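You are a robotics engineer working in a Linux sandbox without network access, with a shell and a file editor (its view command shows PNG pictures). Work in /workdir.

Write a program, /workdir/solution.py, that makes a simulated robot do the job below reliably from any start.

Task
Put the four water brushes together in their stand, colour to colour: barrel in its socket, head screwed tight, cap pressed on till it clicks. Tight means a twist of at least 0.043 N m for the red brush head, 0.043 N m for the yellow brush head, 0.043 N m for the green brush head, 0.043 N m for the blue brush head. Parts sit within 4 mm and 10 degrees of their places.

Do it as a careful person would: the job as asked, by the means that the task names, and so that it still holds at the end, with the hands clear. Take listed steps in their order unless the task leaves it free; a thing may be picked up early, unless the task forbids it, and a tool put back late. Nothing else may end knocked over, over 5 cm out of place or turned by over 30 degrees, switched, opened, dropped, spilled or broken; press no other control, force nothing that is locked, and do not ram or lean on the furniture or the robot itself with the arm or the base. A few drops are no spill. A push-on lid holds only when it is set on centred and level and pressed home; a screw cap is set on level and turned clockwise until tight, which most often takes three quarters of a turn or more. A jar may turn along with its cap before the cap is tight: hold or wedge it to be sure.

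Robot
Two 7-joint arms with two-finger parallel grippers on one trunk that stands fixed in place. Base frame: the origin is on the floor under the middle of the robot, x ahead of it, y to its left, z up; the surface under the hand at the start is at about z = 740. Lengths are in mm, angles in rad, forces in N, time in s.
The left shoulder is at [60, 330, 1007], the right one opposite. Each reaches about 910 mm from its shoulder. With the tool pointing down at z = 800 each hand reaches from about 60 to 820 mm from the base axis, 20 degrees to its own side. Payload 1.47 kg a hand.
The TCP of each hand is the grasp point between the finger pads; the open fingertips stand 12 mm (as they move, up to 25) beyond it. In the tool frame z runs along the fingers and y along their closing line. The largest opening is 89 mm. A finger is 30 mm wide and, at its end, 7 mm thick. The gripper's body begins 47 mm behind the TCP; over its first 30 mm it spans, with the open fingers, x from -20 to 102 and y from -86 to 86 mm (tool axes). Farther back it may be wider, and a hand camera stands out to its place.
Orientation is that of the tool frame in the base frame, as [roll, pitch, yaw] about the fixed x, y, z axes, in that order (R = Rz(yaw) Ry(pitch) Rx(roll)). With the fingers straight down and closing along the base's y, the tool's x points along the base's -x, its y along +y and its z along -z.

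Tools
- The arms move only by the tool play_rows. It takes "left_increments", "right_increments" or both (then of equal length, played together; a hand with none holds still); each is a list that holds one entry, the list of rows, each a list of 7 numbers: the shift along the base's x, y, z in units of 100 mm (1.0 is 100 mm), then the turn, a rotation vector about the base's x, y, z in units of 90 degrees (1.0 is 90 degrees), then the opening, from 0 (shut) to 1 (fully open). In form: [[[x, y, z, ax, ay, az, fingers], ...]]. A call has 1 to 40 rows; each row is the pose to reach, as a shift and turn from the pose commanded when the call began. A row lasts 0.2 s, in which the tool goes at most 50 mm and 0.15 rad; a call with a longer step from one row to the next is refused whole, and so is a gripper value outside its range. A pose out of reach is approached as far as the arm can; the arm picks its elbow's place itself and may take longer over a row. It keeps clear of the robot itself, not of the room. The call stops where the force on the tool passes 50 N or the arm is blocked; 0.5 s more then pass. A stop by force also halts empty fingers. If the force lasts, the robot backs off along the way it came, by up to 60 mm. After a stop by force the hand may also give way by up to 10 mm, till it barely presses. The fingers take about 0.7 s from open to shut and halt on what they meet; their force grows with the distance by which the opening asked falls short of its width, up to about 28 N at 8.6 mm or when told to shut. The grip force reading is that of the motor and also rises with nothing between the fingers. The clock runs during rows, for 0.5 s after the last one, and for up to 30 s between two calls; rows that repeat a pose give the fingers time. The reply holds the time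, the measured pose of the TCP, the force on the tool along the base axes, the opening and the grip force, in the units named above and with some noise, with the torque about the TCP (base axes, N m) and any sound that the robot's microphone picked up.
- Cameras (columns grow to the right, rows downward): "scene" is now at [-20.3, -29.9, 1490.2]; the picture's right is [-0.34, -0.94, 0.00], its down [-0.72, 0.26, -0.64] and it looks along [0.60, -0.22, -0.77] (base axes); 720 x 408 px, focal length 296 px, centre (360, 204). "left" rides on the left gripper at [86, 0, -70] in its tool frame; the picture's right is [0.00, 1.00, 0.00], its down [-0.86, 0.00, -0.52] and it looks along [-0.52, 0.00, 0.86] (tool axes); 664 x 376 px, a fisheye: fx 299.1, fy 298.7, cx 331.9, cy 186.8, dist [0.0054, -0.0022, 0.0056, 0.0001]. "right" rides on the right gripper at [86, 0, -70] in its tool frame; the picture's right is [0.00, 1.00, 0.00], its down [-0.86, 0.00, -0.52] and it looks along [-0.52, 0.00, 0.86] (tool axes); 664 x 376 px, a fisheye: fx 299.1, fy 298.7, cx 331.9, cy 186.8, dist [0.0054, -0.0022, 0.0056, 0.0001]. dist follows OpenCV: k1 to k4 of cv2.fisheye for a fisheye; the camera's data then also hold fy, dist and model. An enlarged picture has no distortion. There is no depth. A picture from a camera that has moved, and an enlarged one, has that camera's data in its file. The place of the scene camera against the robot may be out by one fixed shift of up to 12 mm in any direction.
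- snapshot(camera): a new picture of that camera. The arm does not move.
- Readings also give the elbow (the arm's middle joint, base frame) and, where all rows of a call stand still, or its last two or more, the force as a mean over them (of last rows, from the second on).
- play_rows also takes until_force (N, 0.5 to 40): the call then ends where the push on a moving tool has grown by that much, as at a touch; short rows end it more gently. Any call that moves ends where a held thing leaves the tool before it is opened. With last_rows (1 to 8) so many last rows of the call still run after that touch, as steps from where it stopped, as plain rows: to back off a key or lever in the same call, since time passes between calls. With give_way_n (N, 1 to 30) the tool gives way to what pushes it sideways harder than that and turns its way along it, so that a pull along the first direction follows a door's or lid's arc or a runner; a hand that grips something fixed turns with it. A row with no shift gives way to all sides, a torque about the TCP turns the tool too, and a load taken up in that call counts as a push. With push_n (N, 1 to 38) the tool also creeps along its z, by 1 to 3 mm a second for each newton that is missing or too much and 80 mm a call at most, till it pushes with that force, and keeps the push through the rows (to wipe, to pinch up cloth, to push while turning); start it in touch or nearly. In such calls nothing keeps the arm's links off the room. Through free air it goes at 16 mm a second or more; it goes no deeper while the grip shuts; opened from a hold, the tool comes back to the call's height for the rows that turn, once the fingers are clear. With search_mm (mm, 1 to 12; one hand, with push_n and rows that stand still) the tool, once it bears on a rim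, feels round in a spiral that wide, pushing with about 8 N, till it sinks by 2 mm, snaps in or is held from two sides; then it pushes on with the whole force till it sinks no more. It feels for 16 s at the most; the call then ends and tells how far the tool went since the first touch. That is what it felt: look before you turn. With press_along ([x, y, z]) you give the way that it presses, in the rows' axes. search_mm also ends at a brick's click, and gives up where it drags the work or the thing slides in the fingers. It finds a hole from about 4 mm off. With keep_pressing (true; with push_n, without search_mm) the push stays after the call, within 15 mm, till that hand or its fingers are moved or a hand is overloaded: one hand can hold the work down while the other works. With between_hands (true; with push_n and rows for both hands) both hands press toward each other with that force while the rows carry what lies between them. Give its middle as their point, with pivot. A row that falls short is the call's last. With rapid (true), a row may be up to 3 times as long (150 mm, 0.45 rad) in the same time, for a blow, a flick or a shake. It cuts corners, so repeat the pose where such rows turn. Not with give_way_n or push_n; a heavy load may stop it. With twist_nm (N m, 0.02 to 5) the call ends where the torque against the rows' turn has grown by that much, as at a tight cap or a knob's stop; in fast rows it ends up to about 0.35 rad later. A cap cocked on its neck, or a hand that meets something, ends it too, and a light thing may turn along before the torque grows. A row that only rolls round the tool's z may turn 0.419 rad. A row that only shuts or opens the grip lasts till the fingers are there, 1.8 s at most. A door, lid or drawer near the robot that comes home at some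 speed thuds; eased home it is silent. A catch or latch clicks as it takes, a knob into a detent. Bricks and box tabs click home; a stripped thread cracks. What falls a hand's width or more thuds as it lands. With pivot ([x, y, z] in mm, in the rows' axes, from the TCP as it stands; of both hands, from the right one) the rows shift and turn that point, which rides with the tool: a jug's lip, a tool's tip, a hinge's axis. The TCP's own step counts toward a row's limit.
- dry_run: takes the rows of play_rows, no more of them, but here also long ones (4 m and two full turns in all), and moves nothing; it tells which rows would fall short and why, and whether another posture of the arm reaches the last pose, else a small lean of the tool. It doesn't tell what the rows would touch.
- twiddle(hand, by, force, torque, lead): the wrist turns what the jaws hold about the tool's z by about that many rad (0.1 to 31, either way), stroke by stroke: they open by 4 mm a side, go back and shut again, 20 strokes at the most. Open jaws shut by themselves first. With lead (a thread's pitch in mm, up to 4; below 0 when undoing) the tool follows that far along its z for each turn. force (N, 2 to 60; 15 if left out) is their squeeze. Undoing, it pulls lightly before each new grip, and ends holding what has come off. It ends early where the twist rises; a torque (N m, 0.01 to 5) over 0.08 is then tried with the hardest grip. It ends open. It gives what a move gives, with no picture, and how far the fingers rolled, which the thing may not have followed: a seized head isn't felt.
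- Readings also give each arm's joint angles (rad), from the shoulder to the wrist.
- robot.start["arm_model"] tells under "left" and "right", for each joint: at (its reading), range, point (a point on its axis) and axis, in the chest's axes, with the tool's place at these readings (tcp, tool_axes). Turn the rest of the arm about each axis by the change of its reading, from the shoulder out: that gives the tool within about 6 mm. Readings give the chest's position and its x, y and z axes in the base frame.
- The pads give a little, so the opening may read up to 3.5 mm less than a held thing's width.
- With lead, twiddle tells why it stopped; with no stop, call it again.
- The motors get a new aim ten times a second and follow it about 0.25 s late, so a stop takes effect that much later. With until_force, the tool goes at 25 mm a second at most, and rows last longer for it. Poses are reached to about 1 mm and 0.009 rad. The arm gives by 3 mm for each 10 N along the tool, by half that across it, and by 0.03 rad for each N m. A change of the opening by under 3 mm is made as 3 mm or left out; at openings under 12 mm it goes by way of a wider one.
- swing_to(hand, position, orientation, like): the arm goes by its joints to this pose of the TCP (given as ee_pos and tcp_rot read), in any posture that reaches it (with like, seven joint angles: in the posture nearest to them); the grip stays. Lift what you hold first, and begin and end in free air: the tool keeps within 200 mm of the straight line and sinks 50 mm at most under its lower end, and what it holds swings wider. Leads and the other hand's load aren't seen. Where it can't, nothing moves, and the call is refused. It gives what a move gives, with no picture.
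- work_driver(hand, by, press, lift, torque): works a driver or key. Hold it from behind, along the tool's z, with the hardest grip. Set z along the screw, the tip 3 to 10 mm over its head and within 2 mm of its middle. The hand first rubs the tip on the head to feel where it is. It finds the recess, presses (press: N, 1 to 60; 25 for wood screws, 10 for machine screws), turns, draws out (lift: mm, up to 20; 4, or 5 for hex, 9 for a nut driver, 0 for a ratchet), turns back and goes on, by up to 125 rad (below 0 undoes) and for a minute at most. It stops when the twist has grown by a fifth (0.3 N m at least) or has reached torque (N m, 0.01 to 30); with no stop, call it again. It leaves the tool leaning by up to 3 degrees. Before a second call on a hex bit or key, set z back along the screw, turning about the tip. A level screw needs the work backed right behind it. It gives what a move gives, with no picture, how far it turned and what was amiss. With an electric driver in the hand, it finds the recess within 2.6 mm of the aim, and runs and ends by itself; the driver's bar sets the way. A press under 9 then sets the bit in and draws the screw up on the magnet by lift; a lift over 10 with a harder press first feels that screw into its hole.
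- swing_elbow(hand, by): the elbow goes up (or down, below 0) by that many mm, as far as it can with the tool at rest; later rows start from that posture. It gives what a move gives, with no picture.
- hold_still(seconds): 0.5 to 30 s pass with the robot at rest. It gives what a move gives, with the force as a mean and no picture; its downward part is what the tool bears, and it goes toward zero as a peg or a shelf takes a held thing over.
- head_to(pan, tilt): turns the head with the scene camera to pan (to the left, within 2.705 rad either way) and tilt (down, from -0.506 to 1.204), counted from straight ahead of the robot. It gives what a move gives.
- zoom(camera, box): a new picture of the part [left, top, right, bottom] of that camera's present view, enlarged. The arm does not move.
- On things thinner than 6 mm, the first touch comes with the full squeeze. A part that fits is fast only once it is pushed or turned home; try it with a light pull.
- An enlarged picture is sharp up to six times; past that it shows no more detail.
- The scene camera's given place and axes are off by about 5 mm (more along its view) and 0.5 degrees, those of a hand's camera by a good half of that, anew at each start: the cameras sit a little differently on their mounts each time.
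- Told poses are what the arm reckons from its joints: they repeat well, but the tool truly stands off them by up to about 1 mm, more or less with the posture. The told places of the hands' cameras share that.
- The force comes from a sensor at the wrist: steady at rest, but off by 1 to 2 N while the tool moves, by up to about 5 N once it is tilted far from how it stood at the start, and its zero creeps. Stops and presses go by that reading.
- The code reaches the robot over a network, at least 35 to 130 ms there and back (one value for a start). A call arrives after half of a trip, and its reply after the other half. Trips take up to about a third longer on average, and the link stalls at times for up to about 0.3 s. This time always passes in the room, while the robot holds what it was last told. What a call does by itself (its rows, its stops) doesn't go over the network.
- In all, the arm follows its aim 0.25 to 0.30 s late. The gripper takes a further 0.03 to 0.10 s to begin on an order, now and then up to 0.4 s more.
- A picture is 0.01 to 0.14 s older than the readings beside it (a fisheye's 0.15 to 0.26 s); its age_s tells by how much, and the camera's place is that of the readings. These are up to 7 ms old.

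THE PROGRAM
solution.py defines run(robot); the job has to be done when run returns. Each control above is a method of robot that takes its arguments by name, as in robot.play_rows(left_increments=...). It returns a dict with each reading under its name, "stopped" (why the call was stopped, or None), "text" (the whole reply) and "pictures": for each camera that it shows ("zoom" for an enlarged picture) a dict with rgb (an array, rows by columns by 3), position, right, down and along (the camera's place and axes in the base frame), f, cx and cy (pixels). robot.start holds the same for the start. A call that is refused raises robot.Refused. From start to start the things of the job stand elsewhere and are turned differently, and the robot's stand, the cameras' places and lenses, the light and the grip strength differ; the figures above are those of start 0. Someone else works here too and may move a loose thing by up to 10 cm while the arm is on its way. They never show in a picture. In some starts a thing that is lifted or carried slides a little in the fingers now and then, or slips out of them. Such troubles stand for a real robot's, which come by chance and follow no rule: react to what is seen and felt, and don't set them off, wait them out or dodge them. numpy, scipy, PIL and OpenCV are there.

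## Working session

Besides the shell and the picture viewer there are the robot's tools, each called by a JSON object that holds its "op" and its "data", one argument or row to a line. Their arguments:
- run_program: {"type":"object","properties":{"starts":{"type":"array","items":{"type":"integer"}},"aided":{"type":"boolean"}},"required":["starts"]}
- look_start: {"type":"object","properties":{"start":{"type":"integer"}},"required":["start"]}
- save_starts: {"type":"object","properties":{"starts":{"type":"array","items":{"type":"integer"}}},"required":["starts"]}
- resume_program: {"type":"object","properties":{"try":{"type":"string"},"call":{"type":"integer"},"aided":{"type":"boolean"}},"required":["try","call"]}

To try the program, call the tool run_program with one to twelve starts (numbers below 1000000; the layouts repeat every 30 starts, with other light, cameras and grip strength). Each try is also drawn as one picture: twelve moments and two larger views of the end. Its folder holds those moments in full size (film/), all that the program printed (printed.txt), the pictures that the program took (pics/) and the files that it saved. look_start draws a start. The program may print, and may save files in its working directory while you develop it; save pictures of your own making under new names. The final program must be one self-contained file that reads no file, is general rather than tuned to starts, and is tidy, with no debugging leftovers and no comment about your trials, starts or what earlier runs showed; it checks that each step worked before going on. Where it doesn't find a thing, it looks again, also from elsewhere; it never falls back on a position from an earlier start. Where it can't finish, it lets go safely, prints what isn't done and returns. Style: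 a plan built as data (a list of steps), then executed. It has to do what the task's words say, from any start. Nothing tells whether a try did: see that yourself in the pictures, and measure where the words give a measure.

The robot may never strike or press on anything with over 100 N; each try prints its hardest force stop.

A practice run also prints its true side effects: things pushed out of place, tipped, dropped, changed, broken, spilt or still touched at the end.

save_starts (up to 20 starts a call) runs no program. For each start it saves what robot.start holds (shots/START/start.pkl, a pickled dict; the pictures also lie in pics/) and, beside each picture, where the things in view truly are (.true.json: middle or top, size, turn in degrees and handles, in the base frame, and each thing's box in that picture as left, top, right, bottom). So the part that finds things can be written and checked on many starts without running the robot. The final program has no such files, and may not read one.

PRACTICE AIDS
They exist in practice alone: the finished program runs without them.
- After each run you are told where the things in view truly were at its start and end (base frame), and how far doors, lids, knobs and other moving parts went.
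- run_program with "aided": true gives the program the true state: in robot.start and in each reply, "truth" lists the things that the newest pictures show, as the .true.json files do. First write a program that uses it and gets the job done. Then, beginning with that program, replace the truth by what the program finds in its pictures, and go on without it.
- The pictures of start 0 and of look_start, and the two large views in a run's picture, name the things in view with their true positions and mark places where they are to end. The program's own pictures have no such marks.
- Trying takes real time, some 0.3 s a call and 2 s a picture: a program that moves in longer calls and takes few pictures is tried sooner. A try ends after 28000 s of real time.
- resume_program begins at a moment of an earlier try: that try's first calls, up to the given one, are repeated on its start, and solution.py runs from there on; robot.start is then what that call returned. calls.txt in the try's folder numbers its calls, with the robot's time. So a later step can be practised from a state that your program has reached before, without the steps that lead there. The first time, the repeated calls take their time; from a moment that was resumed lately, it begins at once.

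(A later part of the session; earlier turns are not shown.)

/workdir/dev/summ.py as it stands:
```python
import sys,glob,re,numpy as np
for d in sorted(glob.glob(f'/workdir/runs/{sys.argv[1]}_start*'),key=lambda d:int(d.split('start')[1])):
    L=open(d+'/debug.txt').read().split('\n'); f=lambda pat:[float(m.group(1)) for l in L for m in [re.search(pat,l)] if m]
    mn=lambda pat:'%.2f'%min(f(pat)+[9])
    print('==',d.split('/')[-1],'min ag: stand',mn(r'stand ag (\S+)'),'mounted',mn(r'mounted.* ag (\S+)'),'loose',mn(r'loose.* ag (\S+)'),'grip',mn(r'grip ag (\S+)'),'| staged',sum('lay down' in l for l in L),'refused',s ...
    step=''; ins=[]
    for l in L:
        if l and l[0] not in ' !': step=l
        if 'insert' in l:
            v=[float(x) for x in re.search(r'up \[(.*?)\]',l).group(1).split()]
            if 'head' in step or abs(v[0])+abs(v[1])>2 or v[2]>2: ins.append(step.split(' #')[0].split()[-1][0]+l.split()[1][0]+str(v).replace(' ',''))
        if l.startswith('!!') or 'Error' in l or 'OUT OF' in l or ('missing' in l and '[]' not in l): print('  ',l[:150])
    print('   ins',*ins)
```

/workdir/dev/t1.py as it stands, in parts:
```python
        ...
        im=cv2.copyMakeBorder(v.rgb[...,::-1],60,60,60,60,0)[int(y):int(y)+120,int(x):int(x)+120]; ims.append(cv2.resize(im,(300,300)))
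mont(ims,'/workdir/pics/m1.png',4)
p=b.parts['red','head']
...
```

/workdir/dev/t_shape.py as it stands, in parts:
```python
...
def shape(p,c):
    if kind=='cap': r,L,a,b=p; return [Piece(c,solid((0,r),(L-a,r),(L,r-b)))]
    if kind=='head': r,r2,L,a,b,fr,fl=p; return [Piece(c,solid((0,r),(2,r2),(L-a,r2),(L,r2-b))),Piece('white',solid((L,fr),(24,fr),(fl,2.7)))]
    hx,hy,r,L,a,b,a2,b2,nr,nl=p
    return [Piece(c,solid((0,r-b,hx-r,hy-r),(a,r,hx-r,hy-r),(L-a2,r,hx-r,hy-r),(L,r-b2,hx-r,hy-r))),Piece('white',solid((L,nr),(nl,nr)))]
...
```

```bash
cd /workdir; python3 dev/summ.py 028
```

```text
== 028_start0 min ag: stand 0.40 mounted 0.17 loose 0.72 grip 0.29 | staged 2 refused 14 tw [18.78, 18.9, 18.78, 18.78] ['end calls 844 pics 208 wall 786.90 cpu 102.75']
   !! set on the green head: the green barrel is not to be seen in its place #298
     missing ['green head'] [(array([ 1.8, -1.2,  3.4]), True), (array([ 1.2, -1.4,  3.1]), True)]
   !! set on the green head: the green barrel is not to be seen in its place #327
     missing ['green head'] [(array([ 1.8, -1.2,  3.4]), True), (array([ 1.2, -1.4,  3.1]), True)]
   !! press the blue cap home: the blue cap did not click #655
   !! press the blue cap home: the blue cap did not click #687
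   !! press the blue cap home: the blue cap did not click #719
   !! press the blue cap home: the blue cap did not click #753
   !! press the blue cap home: the blue cap did not click #790
   !! press the blue cap home: the blue cap did not click #823
   !! Not done: press the blue cap home #844
   ins br[2.2,-0.2,0.4] hr[-1.1,0.3,0.3] hl[1.2,0.1,0.6] hr[-0.0,0.2,1.5] hr[-0.8,0.6,0.5]
== 028_start4 min ag: stand 0.50 mounted 0.24 loose 0.77 grip 0.16 | staged 3 refused 118 tw [18.8, 18.89] ['end calls 796 pics 169 wall 693.62 cpu 112.44']
   !! set on the green head: the green barrel is not to be seen in its place #347
     missing ['green head'] [(array([-0.7,  1.7,  4.6]), True), (array([2.1, 0. , 4.5]), True)]
   !! set on the green head: the green barrel is not to be seen in its place #376
     missing ['green head'] [(array([-0.7,  1.7,  4.6]), True), (array([2.1, 0. , 4.5]), True)]
   !! set on the green head: the green barrel is not to be seen in its place #404
     missing ['green head'] [(array([-0.7,  1.7,  4.6]), True), (array([2.1, 0. , 4.5]), True)]
   !! set on the green head: the green head would not go on #503
     missing ['green head'] [(array([-0.7,  1.7,  4.6]), True), (array([2.1, 0. , 4.5]), True)]
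   !! set on the green head: the green barrel is not to be seen in its place #533
     missing ['green head'] [(array([-0.7,  1.7,  4.6]), True), (array([2.1, 0. , 4.5]), True)]
   !! set on the green head: no free way for the right arm #564
     missing ['green head'] [(array([-0.7,  1.7,  4.6]), True), (array([2.1, 0. , 4.5]), True)]
   !! set on the blue head: no free way for the right arm #582
     missing ['green head'] [(array([-0.7,  1.7,  4.6]), True), (array([2.1, 0. , 4.5]), True)]
   !! set on the blue head: no free way for the right arm #599
     missing ['green head'] [(array([-0.7,  1.7,  4.6]), True), (array([2.1, 0. , 4.5]), True)]
   !! set on the blue head: no free way for the right arm #621
     missing ['green head'] [(array([-0.7,  1.7,  4.6]), True), (array([2.1, 0. , 4.5]), True)]
   !! set on the blue head: no free way for the right arm #636
     missing ['green head'] [(array([-0.7,  1.7,  4.6]), True), (array([2.1, 0. , 4.5]), True)]
   !! set on the blue head: no free way for the right arm #653
     missing ['green head'] [(array([-0.7,  1.7,  4.6]), True), (array([2.1, 0. , 4.5]), True)]
   !! set on the blue head: no free way for the right arm #670
     missing ['green head'] [(array([-0.7,  1.7,  4.6]), True), (array([2.1, 0. , 4.5]), True)]
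   !! Not done: set on the green head; screw the green head tight; set on the blue head; screw the blue head tight; set on the green cap; press the green
   ins hr[-3.3,-0.2,0.7] hr[-1.4,-0.0,1.3] hr[-4.3,0.3,5.7]
== 028_start9 min ag: stand 0.48 mounted 0.14 loose 0.47 grip 0.06 | staged 2 refused 8 tw [18.85, 18.75, 18.85] ['end calls 1172 pics 286 wall 1129.50 cpu 213.79']
   !! set on the green head: the green head would not go on #376
     missing ['green head'] [(array([-1.9,  0.3,  4.1]), True), (array([ 0.8,  1.7, -5.1]), True)]
   !! set on the green head: the green head would not go on #463
     missing ['green head'] [(array([-1.9,  0.3,  4.1]), True), (array([ 0.8,  1.7, -5.1]), True)]
   !! set on the green head: the green head slipped out of the fingers #473
   !! set on the green head: the green head has shifted in the fingers #519
     missing ['green head'] [(array([-1.9,  0.3,  4.1]), True), (array([ 0.8,  1.7, -5.1]), True)]
   !! set on the green head: the green head has shifted in the fingers #556
     missing ['green head'] [(array([-1.9,  0.3,  4.1]), True), (array([ 0.8,  1.7, -5.1]), True)]
   !! set on the green head: the green barrel is not to be seen in its place #587
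     missing ['green head'] [(array([-1.9,  0.3,  4.1]), True), (array([ 0.8,  1.7, -5.1]), True)]
   !! set on the blue head: the blue head has shifted in the fingers #644
     missing ['blue head'] [(array([-1.9,  0.3,  4.1]), True), (array([ 0.8,  1.7, -5.1]), True)]
   !! set on the blue head: the blue head has shifted in the fingers #678
     missing ['blue head'] [(array([-1.9,  0.3,  4.1]), True), (array([ 0.8,  1.7, -5.1]), True)]
   !! set on the blue head: the blue head has shifted in the fingers #711
     missing ['blue head'] [(array([-1.9,  0.3,  4.1]), True), (array([ 0.8,  1.7, -5.1]), True)]
   !! set on the blue head: the blue head is not to be seen in its place #756
   !! press the yellow cap home: the yellow cap did not click #891
   !! press the yellow cap home: the yellow cap did not click #931
   !! press the yellow cap home: the yellow cap did not click #964
   !! press the yellow cap home: the yellow cap did not click #1000
   !! press the yellow cap home: the yellow cap did not click #1037
   !! press the yellow cap home: the yellow cap did not click #1070
   !! set on the blue cap: the fingers missed the blue cap #1104
   !! Not done: set on the green head; screw the green head tight; press the yellow cap home; set on the green cap; press the green cap home #1172
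   ins hl[0.1,0.4,0.3] hr[-0.2,-0.3,1.1] hr[-4.2,-0.2,6.1] hr[-4.5,-0.5,6.2] hl[1.4,0.2,0.3]
```

```bash
cd /workdir; cat > dev/pk.py <<'E'
import cv2,glob,numpy as np,sys
def pack(ims,W=2400):
    rows=[[]]
    for i in ims:
        if sum(j.shape[1] for j in rows[-1])+i.shape[1]>W: rows.append([])
        rows[-1].append(i)
    return np.vstack([np.pad(np.hstack(r),((0,0),(0,W-sum(j.shape[1] for j in r)),(0,0))) for r in rows])
ims=[]
for a in sys.argv[1:]:
    r,s,ns=a.split(':')
    for n in ns.split(','):
        lo,hi=(n.split('-')*2)[:2]
        for f in sorted(glob.glob(f'/workdir/runs/{r}_start{s}/d*.jpg')):
            if int(lo)<=int(f.split('/')[-1][1:5])<=int(hi):
                im=cv2.imread(f); cv2.putText(im,s+' '+f.split('/')[-1][1:-4],(5,25),0,0.8,(255,0,255),2); ims.append(im)
cv2.imwrite('/workdir/pics/m1.png',cv2.resize(pack(ims),None,fx=0.62,fy=0.62,interpolation=cv2.INTER_AREA))
E
python3 dev/pk.py 028:0:298 028:4:347,376 028:9:519,556,587,644,678,756; sed -n '/^set on the green head/,/slipped/p' runs/028_start9/debug.txt | grep -v -E "play_rows|missing|survey" | cut -c1-140 | head -24
```

```text
set on the green head #296 t 590.80
  pick green head right (38, 0, 14, 0, 0) m4.5 cost 2.7  cpu 0.47
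  loose green head ag 0.82 moved [1.  0.8 0. ] err [-0.1  2.1 -0.4] tilt 116/118
  pick green head right (38, 0, 14, 0, 0) m4.5 cost 2.9  cpu 0.43
  stand ag 0.80 seen 0.92 moved [-0.5  0.  -1. ] err [-3.  -0.6]
  grip ag 0.24 0.35 base moved [0.  0.  0.4] turn [ 0. -0. -0.] err [ 1.4 -0.8  0.1] tilt 0/2
  mounted green barrel ag 0.73 seen 0.54 moved [0.9 0.4 0.2] z 745.55 err [-1.7 -0.3 -2. ] tilt 0/0
  grip ag 0.22 0.34 base moved [-0.   0.   0.3] turn [ 0. -0.  0.] err [ 1.2 -0.9 -0. ] tilt 0/2
  mounted green barrel ag 0.70 seen 0.51 moved [ 0.5 -0.2 -0. ] z 745.55 err [-1.1 -0.5 -2. ] tilt 0/0
  insert right angle 345 cost 0.40 back/side/up [-4.2 -0.2  6.1] F [ 0.9 -0.1  0.5] w 16.70
!! set on the green head: the green head would not go on #376
  stand ag 0.75 seen 0.92 moved [-0.7 -2.1 -1.1] err [-2.3 -1.1]
  grip ag 0.24 0.33 base moved [-0.  0.  0.] turn [ 0. -0.  0.] err [ 2.1 -0.8 -0. ] tilt 0/2
  mounted green barrel ag 0.85 seen 0.53 moved [0.1 0.2 0. ] z 745.59 err [ 0.6 -0.9 -1.9] tilt 0/0
  grip ag 0.24 0.34 base moved [-0.   0.  -0.3] turn [0. 0. 0.] err [ 2.6 -0.6  0.5] tilt 0/2
  mounted green barrel ag 0.80 seen 0.50 moved [ 0.1  0.3 -0.3] z 745.34 err [ 0.7 -0.6 -2.2] tilt 0/0
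  insert right angle 0 cost 1.12 back/side/up [-4.5 -0.5  6.2] F [0.3 0.  1. ] w 16.70
!! set on the green head: the green head would not go on #463
   #473 swing_to stopped (right hand): the held thing left the tool; the comm  
!! set on the green head: the green head slipped out of the fingers #473
```

View /workdir/pics/m1.png

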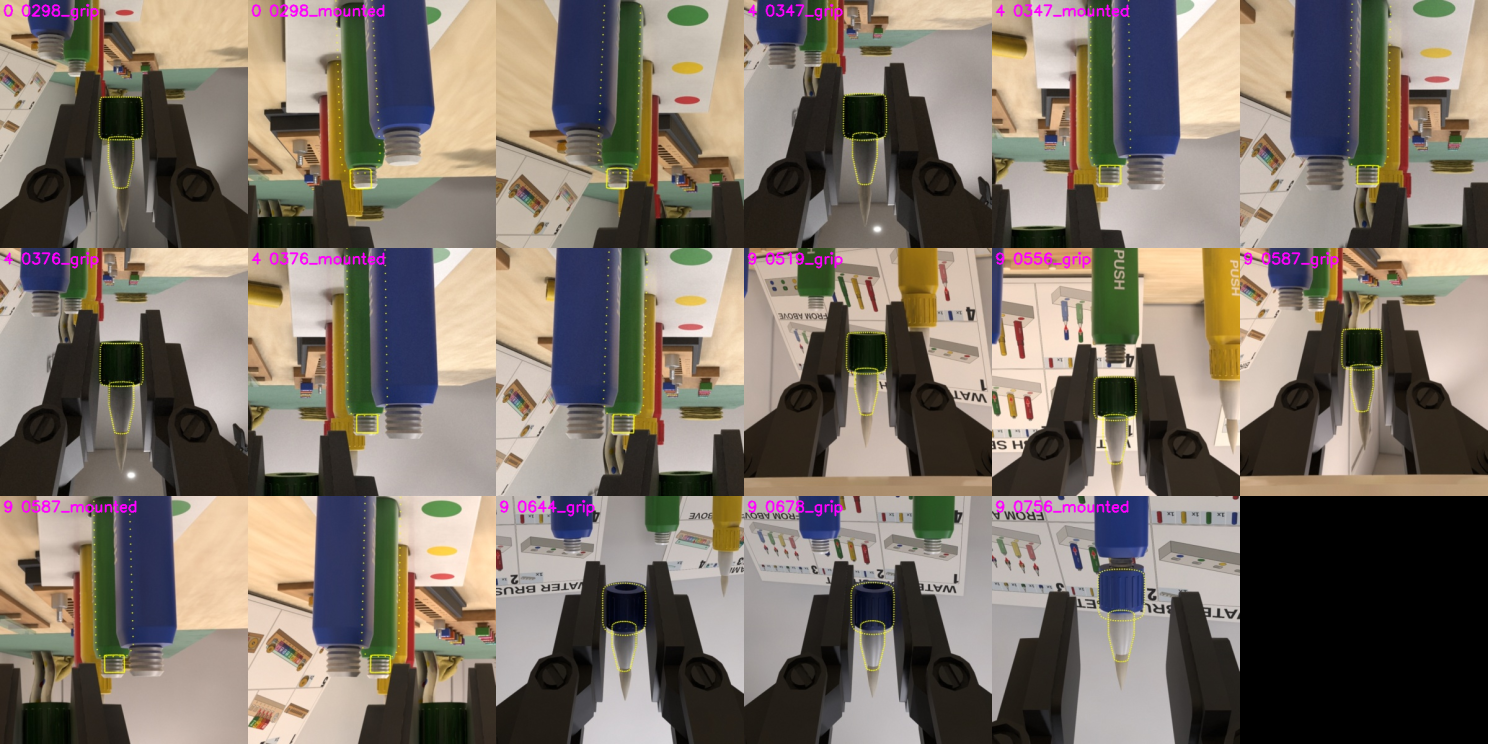

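```bash
cd /workdir && wc -l src/*.py && cat src/g_job.py
```

```text
  277 src/a_math.py
  102 src/b_view.py
  151 src/c_fit.py
  260 src/d_bench.py
  237 src/e_arm.py
  185 src/f_plan.py
  326 src/g_job.py
 1538 total


# ------------------------------------------------------------------- the job

ATTEMPTS = 6
TIGHT = 0.09  # N m: twice what is asked, to be sure of it
STROKE = 2.8
# Where to try a part's mate, in steps back and aside; the distance from the camera is the least certain.
GROPING = [(0, 0), (1, 0), (-1, 0), (2, 0), (-2, 0), (0.5, 1), (-0.5, -1), (-0.5, 1), (0.5, -1), (3, 0), (-3, 0)]


def needed(thing, lack):
    if thing is None:
        raise Trouble(lack)
    return thing


class Job:
    """The actions that the plan is made of.  Each raises Trouble unless it is seen or felt to have worked."""

    def __init__(self, robot):
        pictures = robot.start["pictures"]
        gains = {side: colour_gains(View(pictures[side])) for side in SHOULDER}
        self.bench = Bench(side_wall(View(pictures["right"], gains["right"])))
        self.arms = left, right = [Arm(robot, side, self.bench, gains[side]) for side in ("left", "right")]
        left.other, right.other = right, left
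        self.planner = Planner(self.bench, self.arms)
        self.random = np.random.default_rng(2)
        self.surveys, self.mapped = 0, False
        self.turned = {}  # how far each head has been screwed down

    def holder(self):
        return next((arm for arm in self.arms if arm.load), None)

    # Looking

    def survey(self):
        """Map the table from above; from other spots each time."""
        left, right = self.arms
        rows = self.bench.wall + np.array([150, 380, 600, 780])
        tours = [(arm, [(450, first), (690, first), (690, second), (450, second)])
                 for arm, first, second in ((left, rows[2], rows[3]), (right, rows[1], rows[0]))]
        views = []
        for arm, spots in tours[::-1] if right.load else tours:
            arm.other.park()
            if not arm.load:
                arm.set_opening(FULL_OPENING)
            for spot in spots:
                eye = [*(spot + self.random.uniform(-40, 30, 2) * bool(self.surveys)), TABLE + 350]
                blocks = arm.obstacles()
                tools = [pose(eye, frame(-UP, heading(roll))) @ inv(CAMERA) for roll in np.radians([-90, -60, -120])]
                reached = [arm.reach([tool], blocks) for tool in tools if room_along([tool], arm.balls(), blocks) > 12]
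                if any(len(goals) for goals, _ in reached):
                    arm.travel(*map(np.concatenate, zip(*reached)))
                    arm.calibrate()
                    views.append(arm.snapshot())
        self.surveys += 1
        if len(views) < 2:
            raise Trouble("the cameras cannot be brought over the table")
        self.bench.map(views, [arm.load for arm in self.arms])
        self.mapped = True

    def check_stand(self, views, doubt=0.7):
        bench = self.bench
        found = fit(bench.landmarks(), bench.stand, views, LEVEL, 6.0, doubt=doubt)
        if found.agreement < 0.35 or norm(found.pose[:3, 3] - bench.stand[:3, 3]) > 9:
            raise Trouble("the stand is not where it was")
        bench.move_stand(found.pose)

    def check_mounted(self, part, views, slack=(3, 3, 2, 0.02, 0.02, 0.02), doubt=0.25):
        """Measure a part in the stand."""
        bench, under = self.bench, self.bench.under(part)
        behind = [Piece(None, apply(inv(part.pose) @ under.pose, under.pieces[0].corners))] if under else []
        found = fit(part.pieces + behind, part.pose, views, slack, 4.0, bench.screens(*bench.brush(part)), doubt)
        part.missed = found.agreement < 0.35
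        if part.missed:
            raise Trouble(f"the {part} is not to be seen in its place")
        part.pose = found.pose

    def check_loose(self, part, views):
        """Measure a loose part and its neighbours from close by."""
        bench, before = self.bench, part.middle()
        screens = bench.screens(part)
        found = part.fit(lying(part.pose), views, screens, 0.3)
        if found.agreement < 0.8:
            vote = Vote(views, [*(before[:2] - part.length / 2 - 22), TABLE + 2],
                        [*(before[:2] + part.length / 2 + 22), before[2] + 30], 2.5)
            found = best_fit([found, part.search(views, vote, screens) or found])
        if found.agreement < 0.5 or norm(apply(found.pose, UP * part.length / 2) - before) > 12:
            raise Trouble(f"the {part} is not where it was")
        part.pose = bench.settled(part, found.pose)
        for other in bench.loose():
            if other is not part and norm(other.middle() - before) < 70:
                found = other.fit(lying(other.pose), views, bench.screens(other))
                if found.agreement > 0.6 and found.seen > 0.5:
                    other.pose = bench.settled(other, found.pose)

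    @staticmethod
    def check_grip(arm, view):
        """Measure how the held part sits in the fingers: nearly as it was, unless it has clearly slid."""
        part, guess = arm.load, arm.tool @ arm.grip
        kept = fit(part.pieces, guess, [view], (0.3, 0.4, 5, 0.015, 0.02, 0.01), 4.0, doubt=0.03)
        slid = fit(part.pieces, guess, [view], (0.3, 3, 10, 0.4, 0.02, 0.01), 9.0, doubt=0.03)
        found = slid if slid.agreement > kept.agreement + 0.12 else kept
        if found.agreement < 0.22:
            raise Trouble(f"the {part} has shifted in the fingers")
        arm.grip = inv(arm.tool) @ found.pose

    # Handling

    def choose_pick(self, part, to_mount, earlier=None):
        pick = to_mount and self.planner.pick(part, True, earlier=earlier)
        return needed(pick or self.planner.pick(part, False, earlier=earlier), f"there is no room to take the {part}")

    def take(self, part, to_mount=True):
        """Look closely at a loose part and pick it up, if possible so that it can be mounted."""
        needed(part.pose, f"the {part} was not found")
        pick = self.choose_pick(part, to_mount)
        for _ in range(3):
            arm = pick.arm
            arm.other.park()
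            arm.set_opening(pick.hold.opening)
            arm.approach([*pick.looks, pick.above, pick.hold.tool])
            self.check_loose(part, arm.look(pick.looks, part.middle(), part.length + 80))
            earlier, pick = pick, self.choose_pick(part, to_mount, pick)
            if pick.arm is arm and norm(turn_between(earlier.hold.tool, pick.hold.tool)) < 0.5:
                break
        arm, hold = pick.arm, pick.hold
        arm.other.park()
        arm.set_opening(hold.opening)
        arm.approach([pick.above, hold.tool])
        arm.move(shifted(hold.tool, 28 * UP), 0.6)
        if not arm.feel_to(hold.tool) and arm.tool[2, 3] > hold.tool[2, 3] + 1.5:
            raise Trouble(f"the fingers met something above the {part}")
        height = arm.tool[2, 3] - hold.tool[2, 3]
        arm.set_opening(0)
        if not part.width - 4.5 < arm.width < part.width + 2.5:
            arm.set_opening(hold.opening)
            raise Trouble(f"the fingers missed the {part}")
        arm.load, arm.grip, part.pose = part, pose(-height * hold.tool[2, :3]) @ hold.grip, None
        arm.glide(shifted(arm.aim, 70 * UP), 8)
        return arm

    def lay_down(self, arm):
        part = arm.load
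        place = needed(self.planner.resting_place(arm, part, arm.grip, part.width + 12), "there is no bare table in reach")
        tool = place @ inv(arm.grip)
        arm.other.park()
        arm.approach([shifted(tool, 80 * UP), tool])
        arm.feel_to(shifted(tool, 6 * UP))
        if arm.tool[2, 3] > tool[2, 3] + 10:
            raise Trouble("the table is not bare there")
        arm.feel_to(shifted(tool, -0.5 * UP), 2.5, 1.0)
        arm.load, part.pose = None, place
        arm.set_opening(part.width + 12)
        arm.move(shifted(tool, 80 * UP))

    def make_room(self):
        """Move the heads and caps that the brushes would shut in away from the stand."""
        bench = self.bench
        brushes = [one for part in bench.parts.values() for one in part.blocks(bench.seat(part))]
        if self.holder():
            self.lay_down(self.holder())
        for part in bench.loose():
            if distance(part.middle(), bench.stand_blocks(), 150) < 150 and not self.planner.pick(part, False, extra=brushes):
                self.lay_down(self.take(part, False))

    def mount(self, part):
        """Bring a part onto its seat, by way of the bare table if it can't be held right where it lies."""
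        for _ in range(4):
            if part.mounted:
                return
            arm = self.holder() or self.take(part)
            way = arm.load is part and self.planner.mounting(arm, part, arm.grip)
            if way:
                return self.set_on(arm, part, way)
            self.lay_down(arm)
        raise Trouble(f"the {part} cannot be brought to the stand")

    def set_on(self, arm, part, way):
        """Sight the held part and its mate from both sides and from close by, join them, let go and look again."""
        bench, under = self.bench, self.bench.under(part)
        arm.other.park()
        arm.approach([way.entry, *way.looks, way.above, way.tool, way.away])
        self.check_stand([arm.snapshot()])
        mouth = apply(bench.seat(part), UP * (part.mouth - part.seat))
        size = part.length + 75
        views = arm.look(way.looks, mouth - 22 * UP * bool(under), size)
        self.check_grip(arm, arm.zoom(apply(arm.tool @ arm.grip, UP * part.length / 2), size, past_hand=False))
        for doubt in [0.25, 0.25], [0.3, 0.3, 0.03]:
            if len(doubt) > len(views):
                arm.move(way.above)
                views.append(arm.zoom(mouth, size, past_hand=False))
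                self.check_grip(arm, views[-1])
                views[-1].screens += part.blocks(arm.tool @ arm.grip)
            if under:
                self.check_mounted(under, views, doubt=doubt)
            else:
                self.check_stand(views, doubt)
            way = needed(self.planner.mounting(arm, part, arm.grip, angles=[way.angle]), f"the {part} sits badly in the fingers")
        self.insert(arm, part, way)
        arm.load, part.pose, part.mounted = None, shifted(bench.seat(part), UP * (part.rest - part.seat)), True
        arm.set_opening(part.width + 9)
        arm.move(way.away)
        view = arm.zoom(apply(part.pose, UP * (part.height - 30)), 90)
        arm.move(way.entry)
        self.check_mounted(part, [view], (1.5, 1.5, 3, 0.03, 0.03, 0.02))

    @staticmethod
    def insert(arm, part, way):
        """Lower a held part into or over its mate; where it meets the rim, lift it and try a little further on."""
        travel = part.mouth - part.rest
        step, pace = (1.5, 0.7) if travel < 5 else (3.0, 2.0)
        for back, side in GROPING:
            low = shifted(way.tool, step * (back * way.back + side * way.side) + 0.4 * UP)
            high = shifted(low, UP * (travel + 1.8))
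            arm.move(high, 0.5, arm.grip[:3, 3])
            free = arm.feel_to(low, 3.0, pace)
            if arm.tool[2, 3] < way.tool[2, 3] + travel - min(travel / 2, 4):
                return free or travel < 5 or arm.feel_to(low, 7.0, pace)
            arm.move(high)
        raise Trouble(f"the {part} would not go on")

    def hover(self, part, height, opening, roll=0.0):
        """Bring a hand over a mounted part and measure it from there; returns the arm and the tool's pose to work at."""
        self.mount(part)
        found = self.planner.overhead(np.array([*part.middle()[:2], TABLE + height]), opening + 4, roll, self.bench.brush(part))
        arm, path = needed(found, f"no hand reaches the {part} from above")
        arm.other.park()
        arm.set_opening(opening)
        arm.approach(path)
        self.check_stand([arm.snapshot()])
        self.check_mounted(part, [arm.zoom(part.middle(), 85)], (3, 3, 0.5, 0.02, 0.02, 0.01))
        return arm, pose([*part.middle()[:2], TABLE + height], path[1][:3, :3])

    def screw(self, head):
        """Turn a head from above, stroke by stroke, until the twist shows that it is tight."""
        arm, tool = self.hover(head, head.seat + 30, 30, STROKE)
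        arm.move(shifted(tool, 50 * UP), 0.6)
        if not arm.feel_to(tool):
            raise Trouble(f"the fingers met something above the {head}")
        turned = 0.0
        while turned < 36 and not head.fast:
            arm.move(tool, 0.7)
            reply = arm.call("twiddle", hand=arm.side, by=STROKE, torque=TIGHT, lead=1.4)
            arm.aim, arm.opening = arm.tool, max(arm.width, head.width + 8)
            turned += reply["fingers rolled"]
            head.fast = "twist" in (reply["stopped"] or "")
            if reply["stopped"] and not head.fast:
                break
        arm.move(shifted(arm.aim, 80 * UP))
        if not head.fast:
            raise Trouble(f"the {head} did not come tight")
        head.pose = shifted(head.pose, UP * (TABLE + head.seat - head.pose[2, 3]))

    def press(self, cap):
        """Push a cap home with the shut fingers until it clicks."""
        home = cap.seat + cap.height + fingertip(0)
        arm, tool = self.hover(cap, home, 0)
        arm.move(shifted(tool, 14 * UP), 1.0)
        for force in 13, 20, 28:
            cap.fast = cap.fast or "snap" in arm.glide(shifted(tool, -force * 0.45 * UP), 1.5, until_force=force)["text"]
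            arm.move(shifted(tool, 8 * UP))
            if cap.fast:
                break
        arm.move(shifted(tool, 50 * UP))
        if not cap.fast:
            raise Trouble(f"the {cap} did not click")
        cap.pose = shifted(cap.pose, UP * (TABLE + cap.seat - cap.pose[2, 3]))

    def finish(self):
        if self.holder():
            self.lay_down(self.holder())
        for arm in self.arms:
            arm.park()

    # Carrying on after trouble

    def back_off(self):
        """Lift any hand that is down among the things."""
        for arm in self.arms:
            if arm.tool[2, 3] < TABLE + 200:
                arm.glide(shifted(arm.aim, UP * min(90, TABLE + 220 - arm.tool[2, 3])), 10)

    def attempt(self, step):
        """Do a step, with a fresh look at the table after each setback; tells whether it worked."""
        for attempt in range(ATTEMPTS):
            self.planner.whim = 0.7 * attempt
            try:
                if not self.mapped:
                    self.back_off()
                    self.survey()
                step.action(self, *step.things)
                return True
            except Trouble as trouble:
                print(f"{step.name}: {trouble}")
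                self.mapped = False
        return False


Step = namedtuple("Step", "name action things after")  # `after` names the step that has to be done first


def make_plan(parts):
    plan = [Step("make room round the stand", Job.make_room, (), None)]
    for colour in COLOURS:
        plan.append(Step(f"stand the {colour} barrel", Job.mount, [parts[colour, "barrel"]], None))
    for colour in COLOURS:
        head = parts[colour, "head"]
        plan.append(Step(f"set on the {head}", Job.mount, [head], f"stand the {colour} barrel"))
        plan.append(Step(f"screw the {head} tight", Job.screw, [head], f"set on the {head}"))
    for colour in COLOURS:
        cap = parts[colour, "cap"]
        plan.append(Step(f"set on the {cap}", Job.mount, [cap], f"screw the {colour} head tight"))
        plan.append(Step(f"press the {cap} home", Job.press, [cap], f"set on the {cap}"))
    return plan + [Step("draw the hands back", Job.finish, (), None)]


def run(robot):
    job = Job(robot)
    plan, done = make_plan(job.bench.parts), set()
    for step in plan:
        if (step.after is None or step.after in done) and job.attempt(step):
            done.add(step.name)
    left = [step.name for step in plan if step.name not in done]
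    print("Not done: " + "; ".join(left) if left else "All four brushes are assembled.")
```

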